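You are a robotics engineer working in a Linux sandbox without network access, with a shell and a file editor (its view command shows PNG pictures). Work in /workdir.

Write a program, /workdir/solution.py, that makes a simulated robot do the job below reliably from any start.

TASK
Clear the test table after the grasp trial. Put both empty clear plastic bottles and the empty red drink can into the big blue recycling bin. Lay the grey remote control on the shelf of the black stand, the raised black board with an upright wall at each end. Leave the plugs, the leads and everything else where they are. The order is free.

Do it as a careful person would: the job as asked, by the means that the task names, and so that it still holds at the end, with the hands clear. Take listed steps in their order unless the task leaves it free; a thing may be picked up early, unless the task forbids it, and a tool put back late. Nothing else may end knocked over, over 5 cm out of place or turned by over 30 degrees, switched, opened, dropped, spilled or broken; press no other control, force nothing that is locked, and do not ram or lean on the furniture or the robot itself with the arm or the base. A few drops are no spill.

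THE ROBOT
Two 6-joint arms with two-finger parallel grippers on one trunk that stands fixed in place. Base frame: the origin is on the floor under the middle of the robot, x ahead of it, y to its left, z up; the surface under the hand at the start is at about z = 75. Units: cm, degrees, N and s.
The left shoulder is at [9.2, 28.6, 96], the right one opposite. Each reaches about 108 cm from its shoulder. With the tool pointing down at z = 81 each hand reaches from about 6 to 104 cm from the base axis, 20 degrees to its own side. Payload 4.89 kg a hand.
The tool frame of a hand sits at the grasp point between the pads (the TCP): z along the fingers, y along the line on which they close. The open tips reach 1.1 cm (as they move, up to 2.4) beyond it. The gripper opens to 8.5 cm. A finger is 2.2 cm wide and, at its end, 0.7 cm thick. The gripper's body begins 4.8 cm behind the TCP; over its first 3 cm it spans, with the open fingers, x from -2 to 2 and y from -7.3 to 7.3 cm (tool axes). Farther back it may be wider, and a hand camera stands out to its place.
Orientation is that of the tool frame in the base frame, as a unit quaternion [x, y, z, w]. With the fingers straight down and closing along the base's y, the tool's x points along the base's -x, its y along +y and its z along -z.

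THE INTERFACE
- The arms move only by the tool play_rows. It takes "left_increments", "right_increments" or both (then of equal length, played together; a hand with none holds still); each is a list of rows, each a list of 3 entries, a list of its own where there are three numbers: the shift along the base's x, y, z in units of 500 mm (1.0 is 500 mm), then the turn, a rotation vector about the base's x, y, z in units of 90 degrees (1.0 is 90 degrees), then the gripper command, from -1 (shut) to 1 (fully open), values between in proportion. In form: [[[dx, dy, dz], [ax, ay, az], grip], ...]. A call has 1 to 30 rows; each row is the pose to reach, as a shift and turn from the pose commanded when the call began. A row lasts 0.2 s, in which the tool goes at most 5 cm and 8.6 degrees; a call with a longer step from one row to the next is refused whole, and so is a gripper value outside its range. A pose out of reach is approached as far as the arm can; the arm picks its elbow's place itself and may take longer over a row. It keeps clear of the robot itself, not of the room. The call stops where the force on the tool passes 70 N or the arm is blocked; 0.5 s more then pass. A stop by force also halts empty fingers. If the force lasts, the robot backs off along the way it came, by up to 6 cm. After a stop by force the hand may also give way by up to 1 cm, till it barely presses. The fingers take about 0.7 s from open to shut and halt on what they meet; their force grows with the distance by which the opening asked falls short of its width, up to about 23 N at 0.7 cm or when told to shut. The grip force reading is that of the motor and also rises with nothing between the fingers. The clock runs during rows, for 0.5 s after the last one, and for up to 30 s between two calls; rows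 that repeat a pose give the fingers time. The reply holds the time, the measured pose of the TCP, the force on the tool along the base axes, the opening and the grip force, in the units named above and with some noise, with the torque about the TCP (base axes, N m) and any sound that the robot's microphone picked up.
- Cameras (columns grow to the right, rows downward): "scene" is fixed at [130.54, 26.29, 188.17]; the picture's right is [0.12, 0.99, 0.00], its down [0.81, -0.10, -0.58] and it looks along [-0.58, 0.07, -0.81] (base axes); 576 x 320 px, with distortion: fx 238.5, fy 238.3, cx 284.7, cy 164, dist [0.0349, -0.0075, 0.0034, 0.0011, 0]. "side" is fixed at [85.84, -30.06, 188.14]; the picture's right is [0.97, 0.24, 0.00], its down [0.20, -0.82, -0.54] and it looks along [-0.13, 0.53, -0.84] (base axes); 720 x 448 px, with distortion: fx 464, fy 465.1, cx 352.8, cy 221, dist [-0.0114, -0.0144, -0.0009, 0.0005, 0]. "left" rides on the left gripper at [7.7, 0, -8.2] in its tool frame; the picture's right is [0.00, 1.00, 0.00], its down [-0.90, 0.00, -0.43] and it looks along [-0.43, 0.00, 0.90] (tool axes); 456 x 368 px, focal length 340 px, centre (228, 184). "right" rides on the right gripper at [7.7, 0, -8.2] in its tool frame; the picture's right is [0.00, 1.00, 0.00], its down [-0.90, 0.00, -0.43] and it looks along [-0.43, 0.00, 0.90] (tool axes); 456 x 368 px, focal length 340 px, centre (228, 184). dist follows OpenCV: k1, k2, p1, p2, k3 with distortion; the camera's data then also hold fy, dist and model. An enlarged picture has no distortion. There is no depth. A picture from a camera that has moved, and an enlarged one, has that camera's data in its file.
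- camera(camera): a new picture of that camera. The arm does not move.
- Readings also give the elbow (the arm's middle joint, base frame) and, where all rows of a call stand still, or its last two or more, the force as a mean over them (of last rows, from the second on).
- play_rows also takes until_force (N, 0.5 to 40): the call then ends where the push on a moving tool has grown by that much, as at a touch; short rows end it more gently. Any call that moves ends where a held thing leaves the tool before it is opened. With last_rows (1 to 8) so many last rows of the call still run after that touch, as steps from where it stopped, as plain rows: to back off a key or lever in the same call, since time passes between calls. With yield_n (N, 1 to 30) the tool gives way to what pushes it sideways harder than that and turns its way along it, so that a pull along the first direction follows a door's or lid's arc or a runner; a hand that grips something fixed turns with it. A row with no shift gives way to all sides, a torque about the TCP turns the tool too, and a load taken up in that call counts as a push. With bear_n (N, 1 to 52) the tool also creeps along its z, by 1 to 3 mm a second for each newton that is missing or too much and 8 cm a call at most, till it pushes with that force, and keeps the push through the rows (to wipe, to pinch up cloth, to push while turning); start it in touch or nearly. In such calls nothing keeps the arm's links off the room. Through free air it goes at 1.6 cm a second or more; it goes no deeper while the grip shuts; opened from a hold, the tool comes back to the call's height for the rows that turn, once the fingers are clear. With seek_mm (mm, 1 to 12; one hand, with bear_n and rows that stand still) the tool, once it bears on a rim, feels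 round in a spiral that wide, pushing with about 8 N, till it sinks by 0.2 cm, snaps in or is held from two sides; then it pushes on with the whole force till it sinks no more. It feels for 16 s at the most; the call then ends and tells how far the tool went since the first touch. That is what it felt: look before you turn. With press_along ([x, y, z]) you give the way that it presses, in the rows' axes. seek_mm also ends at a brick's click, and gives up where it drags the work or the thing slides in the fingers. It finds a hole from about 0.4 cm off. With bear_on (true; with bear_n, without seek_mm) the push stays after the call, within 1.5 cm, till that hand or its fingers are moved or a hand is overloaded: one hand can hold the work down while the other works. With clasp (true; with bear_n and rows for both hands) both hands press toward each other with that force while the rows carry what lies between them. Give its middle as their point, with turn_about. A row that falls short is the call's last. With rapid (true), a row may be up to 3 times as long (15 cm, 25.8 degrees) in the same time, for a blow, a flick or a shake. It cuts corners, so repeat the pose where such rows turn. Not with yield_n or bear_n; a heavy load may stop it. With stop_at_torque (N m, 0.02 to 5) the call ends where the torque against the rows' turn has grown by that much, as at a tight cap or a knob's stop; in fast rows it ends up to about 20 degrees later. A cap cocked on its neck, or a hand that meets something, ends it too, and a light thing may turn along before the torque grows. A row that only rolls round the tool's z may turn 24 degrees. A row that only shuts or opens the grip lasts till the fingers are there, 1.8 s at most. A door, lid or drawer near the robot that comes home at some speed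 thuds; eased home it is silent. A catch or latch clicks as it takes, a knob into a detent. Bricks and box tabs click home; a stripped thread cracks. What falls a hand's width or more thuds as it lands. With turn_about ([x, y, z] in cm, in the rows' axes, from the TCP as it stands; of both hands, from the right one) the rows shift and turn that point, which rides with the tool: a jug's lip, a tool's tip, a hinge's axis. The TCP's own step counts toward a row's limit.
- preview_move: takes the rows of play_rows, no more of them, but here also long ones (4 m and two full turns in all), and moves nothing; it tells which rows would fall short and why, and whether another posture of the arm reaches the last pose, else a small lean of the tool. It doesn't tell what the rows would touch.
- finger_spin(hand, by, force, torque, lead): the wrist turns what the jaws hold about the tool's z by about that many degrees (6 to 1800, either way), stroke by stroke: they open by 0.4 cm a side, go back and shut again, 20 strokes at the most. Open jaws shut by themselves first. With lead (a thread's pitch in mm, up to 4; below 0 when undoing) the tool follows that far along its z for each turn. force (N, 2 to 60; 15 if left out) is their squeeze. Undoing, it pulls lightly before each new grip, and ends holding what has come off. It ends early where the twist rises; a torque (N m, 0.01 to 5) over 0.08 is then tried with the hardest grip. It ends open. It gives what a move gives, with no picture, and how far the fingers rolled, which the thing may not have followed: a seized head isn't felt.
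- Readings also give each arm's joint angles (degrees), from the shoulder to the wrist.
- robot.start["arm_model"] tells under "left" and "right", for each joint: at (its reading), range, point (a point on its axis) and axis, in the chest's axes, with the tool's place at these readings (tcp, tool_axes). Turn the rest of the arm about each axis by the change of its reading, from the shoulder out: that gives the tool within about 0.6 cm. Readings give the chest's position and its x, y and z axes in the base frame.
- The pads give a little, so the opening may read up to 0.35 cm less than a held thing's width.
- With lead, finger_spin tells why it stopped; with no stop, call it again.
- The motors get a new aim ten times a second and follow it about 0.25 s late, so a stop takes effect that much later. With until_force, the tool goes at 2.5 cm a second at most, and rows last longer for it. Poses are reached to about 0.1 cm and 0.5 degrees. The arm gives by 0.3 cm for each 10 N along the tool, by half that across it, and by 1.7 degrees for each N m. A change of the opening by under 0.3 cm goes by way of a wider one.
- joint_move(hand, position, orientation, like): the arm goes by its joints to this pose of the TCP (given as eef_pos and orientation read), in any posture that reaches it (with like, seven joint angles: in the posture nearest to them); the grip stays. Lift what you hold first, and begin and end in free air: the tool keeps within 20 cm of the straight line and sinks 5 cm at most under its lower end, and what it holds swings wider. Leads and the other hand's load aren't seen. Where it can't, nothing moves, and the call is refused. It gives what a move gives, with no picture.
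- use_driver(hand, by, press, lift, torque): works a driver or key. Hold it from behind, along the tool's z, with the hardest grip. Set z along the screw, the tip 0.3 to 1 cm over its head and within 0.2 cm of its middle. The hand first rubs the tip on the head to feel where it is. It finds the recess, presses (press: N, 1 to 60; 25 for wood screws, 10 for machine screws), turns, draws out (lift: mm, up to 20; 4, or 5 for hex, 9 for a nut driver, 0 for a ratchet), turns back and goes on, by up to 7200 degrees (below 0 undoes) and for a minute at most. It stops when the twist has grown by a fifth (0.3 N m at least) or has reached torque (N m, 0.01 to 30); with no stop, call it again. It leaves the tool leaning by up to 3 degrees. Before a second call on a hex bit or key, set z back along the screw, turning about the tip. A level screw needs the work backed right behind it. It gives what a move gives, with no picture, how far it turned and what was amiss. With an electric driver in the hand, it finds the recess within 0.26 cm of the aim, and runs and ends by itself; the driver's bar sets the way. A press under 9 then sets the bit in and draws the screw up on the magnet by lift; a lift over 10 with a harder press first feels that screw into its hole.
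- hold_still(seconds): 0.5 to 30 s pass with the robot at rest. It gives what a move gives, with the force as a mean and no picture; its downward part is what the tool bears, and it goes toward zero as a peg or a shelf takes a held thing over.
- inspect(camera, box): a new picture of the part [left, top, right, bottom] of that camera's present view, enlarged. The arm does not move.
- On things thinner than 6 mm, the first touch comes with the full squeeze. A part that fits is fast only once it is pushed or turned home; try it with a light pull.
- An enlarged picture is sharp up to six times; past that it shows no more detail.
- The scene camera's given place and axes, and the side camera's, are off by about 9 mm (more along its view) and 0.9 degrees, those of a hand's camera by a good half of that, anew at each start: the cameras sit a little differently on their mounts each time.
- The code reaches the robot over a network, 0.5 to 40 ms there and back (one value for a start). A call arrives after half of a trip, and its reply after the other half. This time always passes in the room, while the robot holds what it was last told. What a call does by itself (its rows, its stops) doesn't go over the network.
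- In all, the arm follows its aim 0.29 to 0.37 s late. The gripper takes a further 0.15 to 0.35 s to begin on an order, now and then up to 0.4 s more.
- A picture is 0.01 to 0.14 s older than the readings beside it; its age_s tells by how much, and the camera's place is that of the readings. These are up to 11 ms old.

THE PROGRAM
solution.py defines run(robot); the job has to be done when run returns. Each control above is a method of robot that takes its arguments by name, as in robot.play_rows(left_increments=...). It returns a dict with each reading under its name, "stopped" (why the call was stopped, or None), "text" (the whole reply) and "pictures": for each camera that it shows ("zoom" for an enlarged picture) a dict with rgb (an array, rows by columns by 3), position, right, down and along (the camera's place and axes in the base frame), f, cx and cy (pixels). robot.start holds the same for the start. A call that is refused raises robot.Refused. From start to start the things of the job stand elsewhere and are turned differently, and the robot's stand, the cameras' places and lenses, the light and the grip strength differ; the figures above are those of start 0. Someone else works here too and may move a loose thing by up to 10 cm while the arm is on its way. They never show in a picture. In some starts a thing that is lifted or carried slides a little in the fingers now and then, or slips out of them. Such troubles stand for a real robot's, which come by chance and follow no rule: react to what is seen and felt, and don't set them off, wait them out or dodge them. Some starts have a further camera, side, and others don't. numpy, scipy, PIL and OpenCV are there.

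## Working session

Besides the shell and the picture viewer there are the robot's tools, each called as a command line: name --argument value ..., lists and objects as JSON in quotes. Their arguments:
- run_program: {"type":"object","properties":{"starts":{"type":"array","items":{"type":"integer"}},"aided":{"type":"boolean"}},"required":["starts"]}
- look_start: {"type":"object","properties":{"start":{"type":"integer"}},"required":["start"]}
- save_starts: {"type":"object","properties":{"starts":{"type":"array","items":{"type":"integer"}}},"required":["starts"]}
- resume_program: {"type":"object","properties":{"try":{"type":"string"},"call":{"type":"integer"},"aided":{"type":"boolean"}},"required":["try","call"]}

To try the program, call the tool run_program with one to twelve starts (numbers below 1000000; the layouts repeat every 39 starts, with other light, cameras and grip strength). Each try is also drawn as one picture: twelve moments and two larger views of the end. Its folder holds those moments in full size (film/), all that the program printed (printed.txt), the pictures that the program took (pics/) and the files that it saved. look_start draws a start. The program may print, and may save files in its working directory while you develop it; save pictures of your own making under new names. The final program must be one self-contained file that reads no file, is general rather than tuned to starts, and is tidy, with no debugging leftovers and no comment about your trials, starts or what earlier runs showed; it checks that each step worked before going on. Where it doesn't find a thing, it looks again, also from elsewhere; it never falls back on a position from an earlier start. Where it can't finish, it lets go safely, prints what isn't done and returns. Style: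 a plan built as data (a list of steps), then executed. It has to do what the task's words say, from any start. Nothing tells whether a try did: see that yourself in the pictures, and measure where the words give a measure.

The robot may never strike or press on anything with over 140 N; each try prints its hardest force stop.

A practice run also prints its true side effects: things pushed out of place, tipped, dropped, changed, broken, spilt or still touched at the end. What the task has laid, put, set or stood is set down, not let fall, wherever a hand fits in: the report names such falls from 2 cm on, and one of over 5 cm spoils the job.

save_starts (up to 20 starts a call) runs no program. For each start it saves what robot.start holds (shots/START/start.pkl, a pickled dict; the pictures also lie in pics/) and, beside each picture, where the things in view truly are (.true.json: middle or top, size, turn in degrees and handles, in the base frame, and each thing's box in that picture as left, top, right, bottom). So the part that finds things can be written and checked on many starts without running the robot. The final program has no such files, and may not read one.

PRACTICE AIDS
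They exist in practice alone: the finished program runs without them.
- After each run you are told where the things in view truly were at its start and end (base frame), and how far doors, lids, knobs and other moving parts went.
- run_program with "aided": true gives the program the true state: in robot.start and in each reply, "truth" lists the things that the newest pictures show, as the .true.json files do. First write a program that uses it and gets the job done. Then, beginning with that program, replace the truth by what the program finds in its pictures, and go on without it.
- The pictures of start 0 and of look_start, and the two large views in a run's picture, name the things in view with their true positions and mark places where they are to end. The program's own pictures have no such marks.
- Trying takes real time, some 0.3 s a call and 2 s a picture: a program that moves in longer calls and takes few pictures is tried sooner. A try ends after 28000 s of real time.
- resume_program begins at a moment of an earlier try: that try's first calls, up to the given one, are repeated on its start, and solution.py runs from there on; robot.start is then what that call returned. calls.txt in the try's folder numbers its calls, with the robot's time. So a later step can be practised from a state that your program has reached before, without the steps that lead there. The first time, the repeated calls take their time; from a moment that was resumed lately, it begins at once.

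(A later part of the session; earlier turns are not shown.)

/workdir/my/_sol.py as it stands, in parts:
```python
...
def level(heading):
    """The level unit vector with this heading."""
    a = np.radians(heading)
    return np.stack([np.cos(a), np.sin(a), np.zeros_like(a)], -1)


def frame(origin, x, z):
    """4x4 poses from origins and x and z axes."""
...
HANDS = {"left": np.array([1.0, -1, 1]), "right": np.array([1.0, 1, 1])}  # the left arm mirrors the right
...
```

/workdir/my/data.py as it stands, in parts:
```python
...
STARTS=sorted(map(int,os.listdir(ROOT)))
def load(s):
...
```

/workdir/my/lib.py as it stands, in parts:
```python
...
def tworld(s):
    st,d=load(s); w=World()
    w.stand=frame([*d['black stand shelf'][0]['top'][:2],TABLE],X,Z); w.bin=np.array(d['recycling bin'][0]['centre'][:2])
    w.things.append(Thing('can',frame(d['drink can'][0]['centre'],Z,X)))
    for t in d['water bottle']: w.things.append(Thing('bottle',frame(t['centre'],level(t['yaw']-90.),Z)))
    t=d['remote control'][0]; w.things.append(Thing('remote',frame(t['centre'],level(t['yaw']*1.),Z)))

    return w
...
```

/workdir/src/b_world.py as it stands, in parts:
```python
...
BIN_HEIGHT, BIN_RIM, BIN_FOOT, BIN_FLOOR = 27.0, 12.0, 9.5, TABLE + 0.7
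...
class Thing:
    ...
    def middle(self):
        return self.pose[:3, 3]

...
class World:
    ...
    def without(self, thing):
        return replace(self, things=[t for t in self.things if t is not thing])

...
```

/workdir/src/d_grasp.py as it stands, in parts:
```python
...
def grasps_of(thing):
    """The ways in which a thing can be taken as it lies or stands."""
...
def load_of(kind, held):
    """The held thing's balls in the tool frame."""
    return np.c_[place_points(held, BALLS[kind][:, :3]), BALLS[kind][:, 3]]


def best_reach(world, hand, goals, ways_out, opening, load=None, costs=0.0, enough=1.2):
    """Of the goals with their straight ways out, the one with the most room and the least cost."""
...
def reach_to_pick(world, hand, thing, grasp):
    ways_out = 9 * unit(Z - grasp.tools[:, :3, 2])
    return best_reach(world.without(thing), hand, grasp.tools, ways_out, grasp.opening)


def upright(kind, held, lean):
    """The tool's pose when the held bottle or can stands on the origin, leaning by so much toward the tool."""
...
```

```bash
cd /workdir; cat src/c_body.py src/d_grasp.py src/z_probe.py; cat my/lib.py my/t3.py my/data.py my/mont.py
```

```text
# ---------------------------------------------------------------- driving the robot

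class Trouble(Exception):
    """A step did not work as planned."""


def pose_line(a, b, shares):
    """The poses that lie these shares of the way from a to b."""
    turn = Rotation.from_matrix(b[:3, :3] @ a[:3, :3].T).as_rotvec()
    poses = shifted(a, np.outer(shares, b[:3, 3] - a[:3, 3]))
    poses[:, :3, :3] = Rotation.from_rotvec(np.outer(shares, turn)).as_matrix() @ a[:3, :3]
    return poses


def steps_of(poses):
    """The shift and the turn from each pose to the next."""
    turns = Rotation.from_matrix(poses[1:, :3, :3] @ np.swapaxes(poses[:-1, :3, :3], 1, 2))
    return np.linalg.norm(np.diff(poses[:, :3, 3], axis=0), axis=1), np.degrees(turns.magnitude())


def eased(rows):
    """Shares of a way of so many full-speed rows, with a soft start and end."""
    speeds = np.r_[0.35, 0.7, np.ones(max(int(np.ceil(rows - 2.1)), 0)), 0.7, 0.35] if rows > 1 else np.ones(2)
    return np.cumsum(speeds) / speeds.sum()


class Body:
    """The robot's readings and moves, in poses and joint angles."""

    def __init__(self, robot):
        self.robot, self.readings = robot, dict(robot.start)
        self.grip = {hand: FULL_OPENING for hand in HANDS}

    def pose(self, hand):
        pose = np.eye(4)
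        pose[:3, :3] = Rotation.from_quat(self.readings[hand + "_orientation"]).as_matrix()
        pose[:3, 3] = self.readings[hand + "_eef_pos"]
        return pose

    def joints(self, hand):
        return np.delete(np.array(self.readings[hand + "_joint angles"], float), 2)

    def opening(self, hand):
        return self.readings[hand + "_opening"]

    def force(self, hand, seconds=0.5):
        self.readings.update(self.robot.hold_still(seconds=seconds))
        return np.array(self.readings[hand + "_mean force"])

    def play(self, hand, poses, **options):
        """Goes through the poses, one for each row. Returns why it was stopped, or None."""
        for first in range(0, len(poses), 30):
            here, part = self.pose(hand), poses[first:first + 30]
            shifts = (part[:, :3, 3] - here[:3, 3]) / 50
            turns = Rotation.from_matrix(part[:, :3, :3] @ here[:3, :3].T).as_rotvec(degrees=True) / 90
            grip = 2 * self.grip[hand] / FULL_OPENING - 1
            rows = [[shift.tolist(), turn.tolist(), grip] for shift, turn in zip(shifts, turns)]
            try:
                self.readings.update(self.robot.play_rows(**{hand + "_increments": rows}, **options))
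            except self.robot.Refused as refusal:
                raise Trouble(f"a move was refused: {refusal}") from refusal
            if self.readings["stopped"]:
                return self.readings["stopped"]
        return None

    def glide(self, hand, goal, step=2.5, **options):
        """A straight move of the tool, by at most step cm in a row."""
        shift, turn = steps_of(np.array([self.pose(hand), goal]))
        return self.play(hand, pose_line(self.pose(hand), goal, eased(max(shift[0] / step, turn[0] / 6))), **options)

    def follow(self, hand, path):
        """A move through joint waypoints."""
        rows = []
        for a, b in zip(path, path[1:]):
            line = joint_line(a, b, 0.5)
            shifts, turns = steps_of(tool_pose(hand, line))
            effort = np.r_[0, np.cumsum(np.maximum.reduce([shifts / 4, turns / 7, np.abs(np.diff(line, axis=0)).max(1) / 8]))]
            shares = np.interp(eased(effort[-1]) * effort[-1], effort, np.linspace(0, 1, len(line)))
            rows.append(tool_pose(hand, a + np.outer(shares, b - a)))
        return self.play(hand, np.concatenate(rows))

    def set_grip(self, hand, opening):
        self.grip[hand] = float(np.clip(opening, 0, FULL_OPENING))
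        return self.play(hand, np.array([self.pose(hand)] * 2))


# ---------------------------------------------------------------- choosing grasps and places

CAP = 9.1  # from a bottle's middle to the middle of its cap


@dataclass
class Grasp:
    """One way to take a thing."""
    held: np.ndarray    # the thing's pose in the tool frame
    width: float        # between the pads when they hold it
    opening: float      # on the way there
    cost: float
    tools: np.ndarray   # the tool poses that give this grasp


@dataclass
class Reach:
    """A straight way in, from a hover pose to the goal, and back."""
    hand: str
    hover: np.ndarray
    goal: np.ndarray
    score: float


def tilted_tool(point, along, tilt, flip):
    """A tool that closes across the level direction along, its wrist tilted over toward that side."""
    c, s = np.cos(np.radians(tilt)), np.sin(np.radians(tilt))
    return frame(point, flip * (s * Z - c * along), -c * Z - s * along)


def grasps_of(thing):
    """The ways in which a thing can be taken as it lies or stands."""
    grasps = []

    def add(tools, width, opening, cost):
        tools = tools.reshape(-1, 4, 4)
        grasps.append(Grasp(np.linalg.inv(tools[0]) @ thing.pose, width, opening, cost, tools))

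    for flip in (1, -1):
        if thing.standing:
            point, width = (CAP, 3.1) if thing.kind == "bottle" else (3.5, 6.6)
            for tilt in (0, 12, 24, 36)[flip < 0:]:
                tools = tilted_tool(thing.middle + point * Z, level(np.arange(0, 360, 15.0)), tilt, flip)
                add(tools, width, FULL_OPENING, tilt / 40)
        elif thing.kind == "remote":
            for offset, tilt in grid(np.arange(-5.4, 5.5, 1.8), np.arange(-48, 49, 8)).T:
                tool = tilted_tool(thing.middle + offset * thing.axis, thing.axis, tilt, flip)
                tool = shifted(tool, -(tip_reach(5.3) - 0.5) * tool[:3, 2])
                low = tool[2, 3] + tip_reach(5.3) * tool[2, 2] - 1.1 * abs(tool[2, 0])
                tool = shifted(tool, (thing.middle[2] - REMOTE_THICKNESS / 2 + 0.3 - low) * Z)
                add(tool, 5.3, FULL_OPENING, (offset / 4) ** 2 + abs(tilt) / 60)
        else:
            ends = [(CAP, 3.1, 0), (-8.2, 6.4, 4)] if thing.kind == "bottle" else [(3.3, 6.6, 0), (-3.6, 6.6, 0)]
            for (point, width, cost), tilt in itertools.product(ends, (56, 50, 44, 38, 30, 20)):
                tool = tilted_tool(thing.middle + point * thing.axis, np.sign(point) * thing.axis, tilt, flip)
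                add(shifted(tool, -0.8 * tool[:3, 2]), width, min(width + 4, FULL_OPENING), cost + abs(tilt - 52) / 20)
    return grasps


def load_of(kind, held):
    """The held thing's balls in the tool frame."""
    return np.c_[place_points(held, BALLS[kind][:, :3]), BALLS[kind][:, 3]]


def best_reach(world, hand, goals, ways_out, opening, load=None, costs=0.0, enough=1.2):
    """Of the goals with their straight ways out, the one with the most room and the least cost."""
    hovers = shifted(goals, ways_out)
    shares = np.array([0, 0.08, 0.2, 0.35, 0.5, 0.75, 1])
    joints = solve_joints(hand, shifted(goals[:, None], shares[:, None] * (hovers - goals)[:, None, :3, 3]))
    joints[np.abs(np.diff(joints, axis=1)).max((1, 2)) > 45] = np.nan
    costs = costs + np.maximum(22 - joints[..., 2].min(1), 0) / 10 + np.abs(joints[:, 0, 5]) / 400
    order = np.flatnonzero(np.isfinite(costs))
    order, best = order[np.argsort(costs[order])], None
    for first in range(0, len(order), 200):
        some = order[first:first + 200]
        if best and 2 * enough - costs[some[0]] <= best.score:
            break
        room = np.full(len(some), float(enough))
        for i in range(len(shares)):
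            fits = room > 0
            spare = world.clearance(hand, joints[some[fits], i], opening, load)
            room[fits] = np.minimum(room[fits], np.where(spare > 0, spare + 0.3 * shares[i], spare))
        scores = np.where(room > 0, 2 * room - costs[some], -np.inf)
        if scores.max() > (best.score if best else -np.inf):
            i = some[scores.argmax()]
            best = Reach(hand, hovers[i], goals[i], scores.max())
    return best


def reach_to_pick(world, hand, thing, grasp):
    ways_out = 9 * unit(Z - grasp.tools[:, :3, 2])
    return best_reach(world.without(thing), hand, grasp.tools, ways_out, grasp.opening)


def upright(kind, held, lean):
    """The tool's pose when the held bottle or can stands on the origin, leaning by so much toward the tool."""
    up = held[:3, 0] * -np.sign(held[:3, 0] @ held[:3, 3] + 1e-6)
    across = unit(Y - up * up[1])
    tool = np.linalg.inv(frame(held[:3, 3], np.cross(across, up), up))
    tool = turned(np.sign(tool[0, 2]) * lean * Y) @ tool
    pose = tool @ held
    outline = OUTLINES[kind]
    lows = outline[:, 0] * pose[2, 0] - outline[:, 1] * np.hypot(pose[0, 0], pose[1, 0])
    foot = outline[0, 0] * np.sign(pose[2, 0]) * pose[:3, 0]
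    return shifted(tool, -np.r_[foot[:2], lows.min()])


def reach_into_bin(world, hand, kind, held, width):
    """Where to stand a bottle or the can in the bin."""
    leans = np.array([0, 8, 20, 35])
    ring, bearing, turn, which = grid((5.3, 4.4, 3.5), np.arange(0, 360, 20), np.arange(0, 360, 20), range(len(leans)))
    tools, lean = np.array([upright(kind, held, a) for a in leans])[which.astype(int)], leans[which.astype(int)]
    feet = np.r_[world.bin, BIN_FLOOR] + ring[:, None] * level(bearing)
    goals = frame(feet + 1.0 * Z, level(turn), Z) @ tools
    costs = lean / 16 + 2 * (lean > 10) + (5.3 - ring) * 0.5
    return best_reach(world, hand, goals, (BIN_HEIGHT + 3) * Z, min(width + 2, FULL_OPENING), load_of(kind, held), costs)


def reach_onto_shelf(world, hand, kind, held, width):
    """Where to lay the remote, all of it well inside the shelf's edges."""
    x, y, turn = grid(np.arange(-20, 13, 2.5), np.arange(-10, 11, 2.5), np.arange(0, 360, 12))
    up = Z * -np.sign(held[2, 2])
    poses = frame(np.c_[x, y, np.full(len(x), SHELF_HEIGHT + REMOTE_THICKNESS / 2 + 1.5)], level(turn), up)
    corners = np.abs(place_points(poses, BALLS[kind][:, :3])).max(1) + 1.05
    border = np.minimum(SHELF_LENGTH / 2 - corners[:, 0], SHELF_WIDTH / 2 - corners[:, 1])
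    goals = world.stand @ poses[border > 1.2] @ np.linalg.inv(held)
    costs = np.maximum(5 - border[border > 1.2], 0) / 3
    return best_reach(world, hand, goals, 7 * unit(Z - goals[:, :3, 2]), width + 2, load_of(kind, held), costs)


def plan_transfer(world, thing, reach_to_place, hands=HANDS):
    """The best (grasp, pick, place) for moving a thing, or None."""
    picks = [(grasp, reach_to_pick(world, hand, thing, grasp)) for grasp in grasps_of(thing) for hand in hands]
    picks = sorted(((g, p) for g, p in picks if p), key=lambda gp: gp[0].cost - gp[1].score)
    best, best_score = None, -np.inf
    for grasp, pick in picks[:40]:
        if pick.score - grasp.cost + 2.0 <= best_score:
            break
        place = reach_to_place(world.without(thing), pick.hand, thing.kind, grasp.held, grasp.width)
        if place and pick.score - grasp.cost + place.score > best_score:
            best, best_score = (grasp, pick, place), pick.score - grasp.cost + place.score
    return best


@dataclass
class Swing:
    """A pull with the shut fingertips that swings one end of the remote toward the robot."""
    reach: Reach
    stroke: np.ndarray
    outcome: np.ndarray  # the remote's likely pose after it


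def plan_swing(world, remote, toward):
    """How to hook the far side of the remote near one end and draw that end toward this shoulder."""
    away = np.cross(Z, remote.axis)
    away *= np.sign(away @ (remote.middle - toward))
    turn, tilt, low, along = grid(np.arange(-75, 76, 15), (15, 25, 33, 40, 46), (0.5, 0.8), (6.0, 7.3))
    lean = level(np.degrees(np.arctan2(-away[1], -away[0])) + turn)
    finger = np.array([(x, y, tip_reach(0) - back) for x in (-1.1, 1.1) for y in (-0.7, 0.7) for back in np.arange(0, 3, 0.1)])
    options = []
    for end, flip, hand in itertools.product((1, -1), (1, -1), HANDS):
        tools = tilted_tool(np.zeros(3), lean, tilt[:, None], flip)
        points = place_points(tools, finger)
        rise = low - points[..., 2].min(1)
        nearest = np.where(points[..., 2] + rise[:, None] < REMOTE_THICKNESS, points @ away, np.inf).min(1)
        sideways = OUTLINES["remote"][:, 1].max() + 0.55 - nearest
        tip = end * along - tip_reach(0) * tools[:, :3, 2] @ remote.axis
        goals = shifted(tools, remote.middle + np.outer(tip, remote.axis) + np.outer(sideways, away)
                        + np.outer(rise - REMOTE_THICKNESS / 2, Z))
        pivot = remote.middle - 6 * end * remote.axis
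        spin = turned(42 * np.cross(away, end * remote.axis))
        outcome = shifted(spin @ shifted(remote.pose, -pivot), pivot)
        stroke = (outcome - remote.pose)[:3] @ (6.5 * end, 0, 0, 1) - 0.55 * away
        costs = abs(turn) / 45 + tilt / 60 + 2 * low + along / 2
        for share in (0.5, 1):
            after = solve_joints(hand, shifted(goals, share * stroke))
            raised = solve_joints(hand, shifted(goals, share * stroke + 6 * Z))
            fits = np.minimum(*(world.without(remote).clearance(hand, q, 0) for q in (after, raised))) > 0.2
            costs = np.where(fits, costs, np.inf)
        ways_out = 7 * unit(Z - 0.3 * tools[:, :3, 2] * (1, 1, 0))
        reach = best_reach(world.without(remote), hand, goals, ways_out, 0, costs=costs)
        if reach:
            gain = np.linalg.norm(remote.middle - toward) - np.linalg.norm(place_points(outcome, np.array([[6.0 * end, 0, 0]])) - toward)
            options.append((reach.score + gain / 2, Swing(reach, stroke, outcome)))
    return max(options, key=lambda option: option[0])[1] if options else None


def plan_job(world, thing):
    """A transfer that brings the thing to its place, else a swing that prepares one, else None."""
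    if thing.kind != "remote":
        return plan_transfer(world, thing, reach_into_bin)
    transfer = plan_transfer(world, thing, reach_onto_shelf)
    if transfer and transfer[1].score - transfer[0].cost > -0.3:
        return transfer
    shoulders = [SHOULDER * mirror for mirror in HANDS.values()]
    toward = min(shoulders, key=lambda s: max(np.linalg.norm(s - thing.middle), np.linalg.norm(s - world.stand[:3, 3]) - 8))
    swing = plan_swing(world, thing, toward)
    if swing and plan_transfer(world.without(thing), Thing("remote", swing.outcome), reach_onto_shelf):
        return swing
    return transfer


LANE = 32.0  # the bin is carried along the table's near edge, with its middle at this x


def bin_route(start, end):
    """Corners of the bin's way from one spot to another."""
    corners = [start, np.array([LANE, start[1]]), np.array([LANE, end[1]]), end]
    return corners if abs(end[1] - start[1]) > 6 else [start, end]


def plan_bin_move(world, spot):
    """The Reach for pinching the bin's rim and carrying it to this spot, or None."""
    route = bin_route(world.bin, spot)
    stations = np.concatenate([np.linspace(a, b, int(np.linalg.norm(b - a) / 4) + 2) for a, b in zip(route, route[1:])])
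    outside = replace(world, things=[t for t in world.things if not world.in_bin(t)])
    ring = np.concatenate([(BIN_FOOT + 0.6 + 2 * h / BIN_HEIGHT) * level(np.arange(0, 360, 10.0)) + (TABLE + h) * Z for h in (1, 10, 26)])
    rooms = [replace(outside, bin=None).distance(ring + np.r_[station, 0]).min() for station in stations]
    if min(rooms) < min(1.0, rooms[0] - 0.1, rooms[-1] - 0.1) or rooms[-1] < 0:
        return None
    bearing, flip = grid(np.arange(0, 360, 15), (1, -1))
    down = unit(-Z - 0.08 * level(bearing))
    tools = frame(np.r_[world.bin, TABLE + BIN_HEIGHT - 0.8] + (BIN_RIM - 0.55) * level(bearing),
                  flip[:, None] * level(bearing + 90), down)
    best = None
    for hand in HANDS:
        moved = [shifted(tools, np.r_[station - world.bin, 0]) for station in stations]
        joints = np.array([solve_joints(hand, poses) for poses in moved + [shifted(moved[-1], 7 * Z)]])
        room = np.min([replace(outside, bin=station).clearance(hand, q, 5)
                       for station, q in zip([*stations, spot], joints)], 0)
        smooth = np.abs(np.diff(joints, axis=0)).max((0, 2)) < 40
        costs = np.where(smooth & (room > 0), np.maximum(1 - room, 0) + np.abs(np.cos(np.radians(bearing))) / 2, np.inf)
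        reach = best_reach(outside, hand, tools, 7 * Z, 5, costs=costs)
        if reach and (best is None or reach.score > best.score):
            best = reach
    return best


def find_bin_spot(world, things):
    """A spot for the bin that lets the first of these things be dealt with, and as many of the others as can be."""
    best, most = None, 0
    for shift in sorted(np.arange(-48, 49, 6), key=abs):
        spot = np.array([LANE, world.bin[1] + shift])
        if abs(shift) < 10 or not plan_bin_move(world, spot):
            continue
        trial, count = world.with_bin_at(spot), 0
        for thing in things:
            if plan_job(trial, thing):
                count += 1
            elif count == 0:
                break
            trial = trial.without(thing)
        if count > most:
            best, most = spot, count
        if most == len(things):
            break
    return best


import pickle
def truth_world(st):
    w=World()
    for t in st['truth'] if isinstance(st['truth'],list) else st['truth']['things']:
        if t['name']=='black stand shelf': w.stand=frame([t['top'][0],t['top'][1],TABLE],X,Z)
        elif t['name']=='recycling bin': w.bin=np.array(t['centre'][:2])
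        elif t['name']=='drink can': w.things.append(Thing('can',frame(t['centre'],Z,X)))
        elif t['name']=='water bottle': w.things.append(Thing('bottle',frame(t['centre'],level(t['yaw']-90.),Z)))
        else: w.things.append(Thing('remote',frame(t['centre'],level(t['yaw']*1.),Z)))
    return w
CAMERA=frame([7.7,0,-8.2],Y,unit(np.array([-.4304,0,.9027])))
def run(robot):
    b=Body(robot); w=truth_world(robot.start); rng=np.random.default_rng(0); log=[]
    def go(hand,q):
        w.joints={h:b.joints(h) for h in HANDS}
        p=find_path(b.joints(hand),q,lambda j:w.clearance(hand,j),rng)
        r=b.follow(hand,p); print(hand,len(p),r,(b.joints(hand)-q).round(1))
    def look(hand,pt,dist,tilt0=0,head0=None):
        w.joints={h:b.joints(h) for h in HANDS}
        tilt,head,roll=grid(range(0,61,10),range(0,360,20),range(0,360,20))
        z=np.sin(np.radians(tilt))[:,None]*level(head)-np.cos(np.radians(tilt))[:,None]*Z
        x=unit(np.cross(z,level(roll)))
        T=frame(pt-dist*z,x,z)@np.linalg.inv(CAMERA)
        q=solve_joints(hand,T); c=w.clearance(hand,q)
        cost=np.where(c>1.5,abs(tilt-tilt0)+.05*np.linalg.norm(np.nan_to_num(q-b.joints(hand))*SWEEP,axis=1),np.inf)
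        i=cost.argmin()
        if not np.isfinite(cost[i]): print('no view'); return
        go(hand,q[i]); r=robot.camera(camera=hand); log.append((b.pose(hand),r))
        r=robot.inspect(camera=hand,box=[114,92,342,276]); log.append((b.pose(hand),r))
    go('left',np.array([-30,-15,80,65,90,0.]))
    for t in w.things:
        if t.kind!='can':
            look('right',t.middle,36)
            look('right',t.middle,28,40)
    go('right',np.array([-30,-15,80,65,90,0.]))
    for t in w.things:
        if t.kind=='can':
            look('left',t.middle,30); look('left',t.middle,30,45)
    pickle.dump(log,open('log.pkl','wb'))
import glob,os
_src=''.join(open(f).read() for f in sorted(glob.glob('/workdir/src/[a-y]_*.py')))
open('/workdir/my/_sol.py','w').write(_src)
from _sol import *
from data import *
PARK=np.array([-50,-20,95,75,90,0.])
def tworld(s):
    st,d=load(s); w=World()
    w.stand=frame([*d['black stand shelf'][0]['top'][:2],TABLE],X,Z); w.bin=np.array(d['recycling bin'][0]['centre'][:2])
    w.things.append(Thing('can',frame(d['drink can'][0]['centre'],Z,X)))
    for t in d['water bottle']: w.things.append(Thing('bottle',frame(t['centre'],level(t['yaw']-90.),Z)))
    t=d['remote control'][0]; w.things.append(Thing('remote',frame(t['centre'],level(t['yaw']*1.),Z)))

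    return w
ARMN=['sh']*2+['upper']*13+['elbow']*4+['fore']*11+['w1']*5+['w2']*4+['w3']*2
def why(w,hand,q,opening=8.5,load=None):
    if not allowed(q): return 'joints '+str(np.round(q))
    links,lr,tool=arm_balls(hand,q); balls=hand_balls(opening); names=ARMN+[f'hand{np.round(b[:3],1)}' for b in balls]
    m=np.r_[np.full(len(lr),ARM_MARGIN),np.where(balls[:,3]<1,0,HAND_MARGIN)]
    if load is not None: balls=np.vstack([balls,load]); names+=['load']*len(load); m=np.r_[m,np.zeros(len(load))]
    P=np.r_[links,place_points(tool,balls[:,:3])]; R=np.r_[lr,balls[:,3]]+m
    D={'table':P[:,2]-TABLE,'trunk':box_distance(P-TABLE*Z,TRUNK)}
    if w.bin is not None: D['bin']=bin_distance(P,w.bin)
    for i,b in enumerate(FURNITURE): D[f'furn{i}']=box_distance(place_points(np.linalg.inv(w.stand),P),b[None])
    for i,t in enumerate(w.things): D[f'{t.kind}{i}']=ball_distance(P,place_points(t.pose,BALLS[t.kind][:,:3]),BALLS[t.kind][:,3])
    L=sorted(((d-R)[2:].min(),k,names[2+(d-R)[2:].argmin()]) for k,d in D.items())
    return f'c={w.clearance(hand,q[None],opening,load)[0]:.1f} q={np.round(q)} '+'; '.join(f'{a:.1f} {k}-{n}' for a,k,n in L[:2])
from lib import *
import time,sys
def desc(p):
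    if not p: return '   --   '
    if isinstance(p,Swing): return f'swing {p.reach.hand[0]} t{np.degrees(np.arccos(-p.reach.goal[2,2])):.0f} {p.reach.score:.1f} el{solve_joints(p.reach.hand,p.reach.goal)[2]:.0f}'
    g,a,b=p; tilt=np.degrees(np.arccos(-a.goal[2,2])); off=(np.linalg.inv(g.held))[0,3]
    lean=np.degrees(np.arcsin(abs((b.goal@g.held)[2,0])))
    return f'{a.hand[0]} t{tilt:2.0f} o{off:.0f} l{90-lean:.0f} {a.score:.1f} {b.score:.1f}'
for s in ([int(a) for a in sys.argv[1:]] or STARTS):
    w=tworld(s); out=[]; t=time.time(); todo=list(w.things); home=w.bin
    while todo:
        th=todo[0]; p=plan_job(w,th)
        if not p:
            spot=find_bin_spot(w,todo)
            if spot is not None:
                out.append(f'BIN {plan_bin_move(w,spot).hand[0]} {w.bin[1]:.0f}>{spot[1]:.0f}'); w=w.with_bin_at(spot); continue
        out.append(desc(p))
        if isinstance(p,Swing): th.pose=p.outcome; continue
        if p: th.pose=shifted(p[2].goal@p[0].held,-Z)
        else: w=w.without(th)
        todo.pop(0)
    if w.bin is not home: out.append('back '+str(bool(plan_bin_move(w,home))))
    print(s,' | '.join(out),round(time.time()-t),flush=True)
import pickle,json,glob,os,numpy as np,cv2
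ROOT='/workdir/shots'
STARTS=sorted(map(int,os.listdir(ROOT)))
def load(s):
    st=pickle.load(open(f'{ROOT}/{s}/start.pkl','rb'))
    th={}
    for f in glob.glob(f'{ROOT}/{s}/pics/*true.json'):
        for t in json.load(open(f))['things']:
            th[(t['name'],tuple(t.get('centre',t.get('top'))))]=t
    d={}
    for k in sorted(th): d.setdefault(k[0],[]).append(th[k])
    return st,d
def proj(c,P):
    P=np.asarray(P,float); d=P-np.asarray(c['position'])
    z=d@np.asarray(c['along']); x=d@np.asarray(c['right'])/z; y=d@np.asarray(c['down'])/z
    if 'dist' in c:
        k1,k2,p1,p2,k3=c['dist']; r2=np.minimum(x*x+y*y,2.5); g=1+k1*r2+k2*r2**2+k3*r2**3
        x,y=x*g+2*p1*x*y+p2*(r2+2*x*x),y*g+p1*(r2+2*y*y)+2*p2*x*y
    return np.stack([c['cx']+c['f']*x,c['cy']+c.get('fy',c['f'])*y],-1),z
def ray(c,uv):
    K=np.array([[c['f'],0,c['cx']],[0,c.get('fy',c['f']),c['cy']],[0,0,1]])
    x,y=cv2.undistortPoints(np.array([[uv]],float),K,np.array(c.get('dist',np.zeros(5)),float))[0,0]
    d=np.asarray(c['along'])+x*np.asarray(c['right'])+y*np.asarray(c['down']); return d/np.linalg.norm(d)
def ortho(c,xs,ys,z):
    X,Y=np.meshgrid(xs,ys,indexing='ij'); uv,dep=proj(c,np.stack([X,Y,np.full_like(X,z)],-1))
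    h,w=c['rgb'].shape[:2]
    ok=(dep>0)&(uv[...,0]>0)&(uv[...,0]<w-1)&(uv[...,1]>0)&(uv[...,1]<h-1)
    return cv2.remap(c['rgb'],uv[...,0].astype('f4')-.5,uv[...,1].astype('f4')-.5,cv2.INTER_CUBIC),ok
import sys,cv2,numpy as np
def mont(files,out,cols,w,h,labels=None):
    ims=[]
    for i,f in enumerate(files):
        im=cv2.imread(f) if isinstance(f,str) else f
        s=min(w/im.shape[1],h/im.shape[0]); im=cv2.resize(im,None,fx=s,fy=s,interpolation=cv2.INTER_AREA if s<1 else cv2.INTER_CUBIC)
        c=np.zeros((h,w,3),np.uint8); c[:min(h,im.shape[0]),:min(w,im.shape[1])]=im[:h,:w]
        if labels: cv2.putText(c,str(labels[i]),(4,18),0,0.6,(0,255,255),2)
        ims.append(c)
    while len(ims)%cols: ims.append(np.zeros((h,w,3),np.uint8))
    cv2.imwrite(out,np.vstack([np.hstack(ims[i:i+cols]) for i in range(0,len(ims),cols)]))
```

View /workdir/start0/pics/000_scene.png

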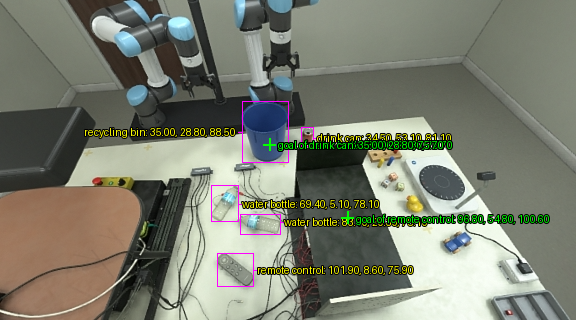

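View /workdir/start0/pics/000_side.png

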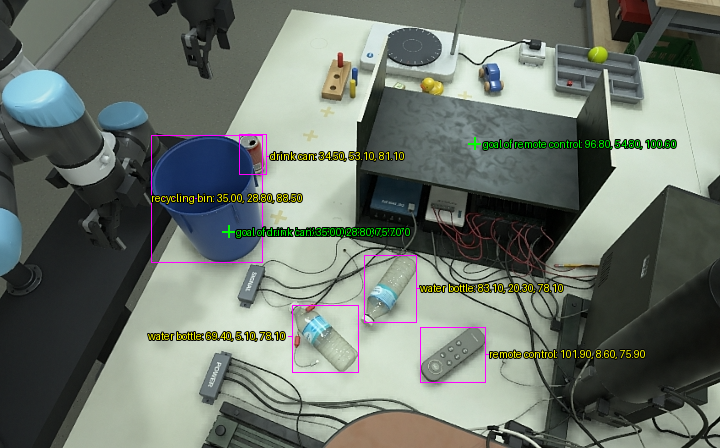

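```bash
cd /workdir/my; export OMP_NUM_THREADS=1 OPENBLAS_NUM_THREADS=1; python -c "
from lib import *
for s in STARTS:
    w=tworld(s); y=w.stand[1,3]
    c,b1,b2,r=w.things
    st,d=load(s)
    print(s,'stand',round(y),'bin',w.bin.round(0),'can',c.middle[:2].round(0),'b',b1.middle[:2].round(0),b2.middle[:2].round(0),'rem',r.middle[:2].round(0),d['remote control'][0]['yaw'])
"
```

```text
0 stand 55 bin [35. 29.] can [34. 53.] b [69.  5.] [83. 20.] rem [102.   9.] -132.0
1 stand 15 bin [31.  1.] can [61. 22.] b [ 69. -35.] [ 83. -20.] rem [107. -31.] -103.0
3 stand 15 bin [32.  4.] can [65. 24.] b [ 69. -35.] [ 83. -20.] rem [102. -28.] 84.0
4 stand 15 bin [33. -5.] can [29. 35.] b [ 69. -35.] [ 83. -20.] rem [ 99. -31.] 88.0
5 stand 15 bin [32. -1.] can [56. 21.] b [ 69. -35.] [ 83. -20.] rem [105. -31.] 73.0
6 stand 55 bin [33. 28.] can [24. 57.] b [69.  5.] [83. 20.] rem [101.  12.] 38.0
7 stand 55 bin [35. 28.] can [30. 72.] b [69.  5.] [83. 20.] rem [106.  12.] -78.0
8 stand 15 bin [30. -4.] can [35. 35.] b [ 69. -35.] [ 83. -20.] rem [103. -27.] -117.0
9 stand 45 bin [32. 28.] can [25. 60.] b [69. -5.] [83. 10.] rem [95. -8.] 5.0
10 stand 10 bin [34. -8.] can [62. 32.] b [ 69. -40.] [ 83. -25.] rem [102. -38.] 127.0
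11 stand 10 bin [ 31. -16.] can [34. 20.] b [ 69. -40.] [ 83. -25.] rem [ 98. -35.] -111.0
12 stand 10 bin [36. -5.] can [55. 35.] b [ 69. -40.] [ 83. -25.] rem [107. -32.] -99.0
13 stand 15 bin [32. -1.] can [65. 12.] b [ 69. -35.] [ 83. -20.] rem [ 98. -30.] -93.0
14 stand 15 bin [31. -4.] can [28. 26.] b [ 69. -35.] [ 83. -20.] rem [101. -28.] -66.0
15 stand 15 bin [ 35. -25.] can [52. 22.] b [ 69. -35.] [ 83. -20.] rem [104. -32.] -68.0
16 stand 55 bin [31. 30.] can [35. 60.] b [69.  5.] [83. 20.] rem [105.  12.] 107.0
17 stand 55 bin [36. 59.] can [41. 81.] b [69.  5.] [83. 20.] rem [105.   9.] -122.0
18 stand 15 bin [35. -3.] can [35. 15.] b [ 69. -35.] [ 83. -20.] rem [ 92. -37.] -8.0
19 stand 15 bin [31.  1.] can [27. 28.] b [ 69. -35.] [ 83. -20.] rem [100. -29.] -82.0
20 stand 15 bin [33. -4.] can [26. 20.] b [ 69. -35.] [ 83. -20.] rem [102. -29.] 7.0
21 stand -15 bin [ 32. -49.] can [48.  6.] b [ 69. -65.] [ 83. -50.] rem [ 98. -61.] 81.0
22 stand 10 bin [33. -2.] can [36. 25.] b [ 69. -40.] [ 83. -25.] rem [102. -31.] 39.0
23 stand 15 bin [34. -3.] can [61. 35.] b [ 69. -35.] [ 83. -20.] rem [102. -27.] -50.0
24 stand 15 bin [32.  3.] can [57. 33.] b [ 69. -35.] [ 83. -20.] rem [103. -29.] 108.0
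25 stand 15 bin [32.  1.] can [55. 36.] b [ 69. -35.] [ 83. -20.] rem [100. -31.] 100.0
26 stand 15 bin [35. -4.] can [62. 14.] b [ 69. -35.] [ 83. -20.] rem [ 99. -30.] -89.0
27 stand -25 bin [ 32. -58.] can [48. -1.] b [ 69. -75.] [ 83. -60.] rem [ 98. -72.] 91.0
28 stand 15 bin [29. -5.] can [43. 13.] b [ 69. -35.] [ 83. -20.] rem [ 99. -30.] 75.0
29 stand 15 bin [32. -5.] can [55. 12.] b [ 69. -35.] [ 83. -20.] rem [106. -31.] 99.0
30 stand -25 bin [ 32. -58.] can [40.  1.] b [ 69. -75.] [ 83. -60.] rem [101. -77.] -176.0
31 stand 15 bin [31. -6.] can [47. 12.] b [ 69. -35.] [ 83. -20.] rem [100. -28.] 69.0
32 stand 15 bin [32.  7.] can [44. 32.] b [ 69. -35.] [ 83. -20.] rem [102. -29.] 22.0
33 stand 45 bin [38. 51.] can [63. 38.] b [69. -5.] [83. 10.] rem [101.  -1.] 98.0
34 stand 10 bin [30. -7.] can [58. 11.] b [ 69. -40.] [ 83. -25.] rem [103. -34.] -121.0
36 stand 55 bin [37. 57.] can [61. 66.] b [69.  5.] [83. 20.] rem [102.   9.] -132.0
37 stand 15 bin [ 31. -10.] can [38. 25.] b [ 69. -35.] [ 83. -20.] rem [ 99. -30.] -80.0
38 stand 15 bin [ 31. -10.] can [36. 36.] b [ 69. -35.] [ 83. -20.] rem [100. -31.] 79.0
```

```bash
cd /workdir/my; export OMP_NUM_THREADS=1 OPENBLAS_NUM_THREADS=1; cat > t5.py <<'E'
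from lib import *
import sys
def spots(w,hand,kind,held,width,lean):
    out=''
    for b in range(0,360,30):
        turn=np.arange(0,360,10.)
        feet=np.r_[w.bin,BIN_FLOOR]+5.3*level(b*1.)
        goals=frame(feet+1.0*Z,level(turn),Z)@upright(kind,held,lean)
        r=best_reach(w,hand,goals,(BIN_HEIGHT+3)*Z,min(width+2,8.5),load_of(kind,held))
        out+='.' if not r else str(int(np.clip(r.score*3,0,9)))
    return out
for s in map(int,sys.argv[1:]):
    w=tworld(s); print('start',s,w.bin)
    w=w.without(w.things[0])
    for i,th in enumerate(w.things[:2]):
        for g in grasps_of(th):
            for h in HANDS:
                p=reach_to_pick(w,h,th,g)
                if p and g.width<4:
                    tilt=np.degrees(np.arccos(-p.goal[2,2]))
                    if tilt>25: print('  b',i,h[0],'t%.0f'%tilt,'flip',int(np.sign(p.goal[2,0])),'%.1f'%p.score,[spots(w.without(th),h,'bottle',g.held,g.width,l) for l in (0,8)])
E
python t5.py 11 14 23 0 33
```

```text
start 11 [ 31.1 -15.5]
  b 1 r t30 flip 1 1.1 ['............', '000000000000']
start 14 [31.1 -4.3]
  b 0 r t44 flip 1 0.4 ['1111110.0011', '000000000000']
  b 0 r t38 flip 1 2.0 ['0110000.0000', '000000000000']
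  b 0 r t30 flip 1 2.0 ['............', '000000000000']
  b 0 r t38 flip -1 0.6 ['334445555444', '000000000000']
  b 0 r t30 flip -1 2.3 ['............', '000000000000']
  b 1 r t30 flip 1 1.1 ['............', '000000000000']
start 23 [34.4 -3.1]
  b 0 r t44 flip 1 1.0 ['1111100.0011', '000000000000']
  b 0 r t38 flip 1 2.0 ['0110000.0000', '000000000000']
  b 0 r t30 flip 1 2.0 ['............', '000000000000']
  b 0 r t38 flip -1 0.6 ['334445555444', '000000000000']
  b 0 r t30 flip -1 2.3 ['............', '000000000000']
  b 1 r t30 flip 1 1.1 ['............', '000000000000']
start 0 [35.  28.8]
  b 0 r t30 flip 1 2.1 ['............', '..000.......']
  b 0 r t30 flip -1 2.2 ['............', '..00........']
  b 1 l t30 flip 1 1.2 ['............', '.00000000000']
  b 1 r t30 flip 1 1.1 ['............', '..000.......']
start 33 [37.6 50.8]
  b 0 r t50 flip 1 1.3 ['............', '............']
  b 0 r t44 flip 1 2.1 ['............', '............']
  b 0 r t38 flip 1 2.1 ['............', '............']
  b 0 r t30 flip 1 2.1 ['............', '............']
  b 0 l t38 flip -1 0.6 ['224445455554', '000000000000']
  b 0 r t38 flip -1 0.5 ['............', '............']
  b 0 l t30 flip -1 2.4 ['............', '0.0000000000']
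  b 0 r t30 flip -1 2.2 ['............', '............']
  b 1 l t30 flip 1 1.2 ['............', '0.0000000000']
  b 1 r t30 flip 1 1.1 ['............', '............']
```

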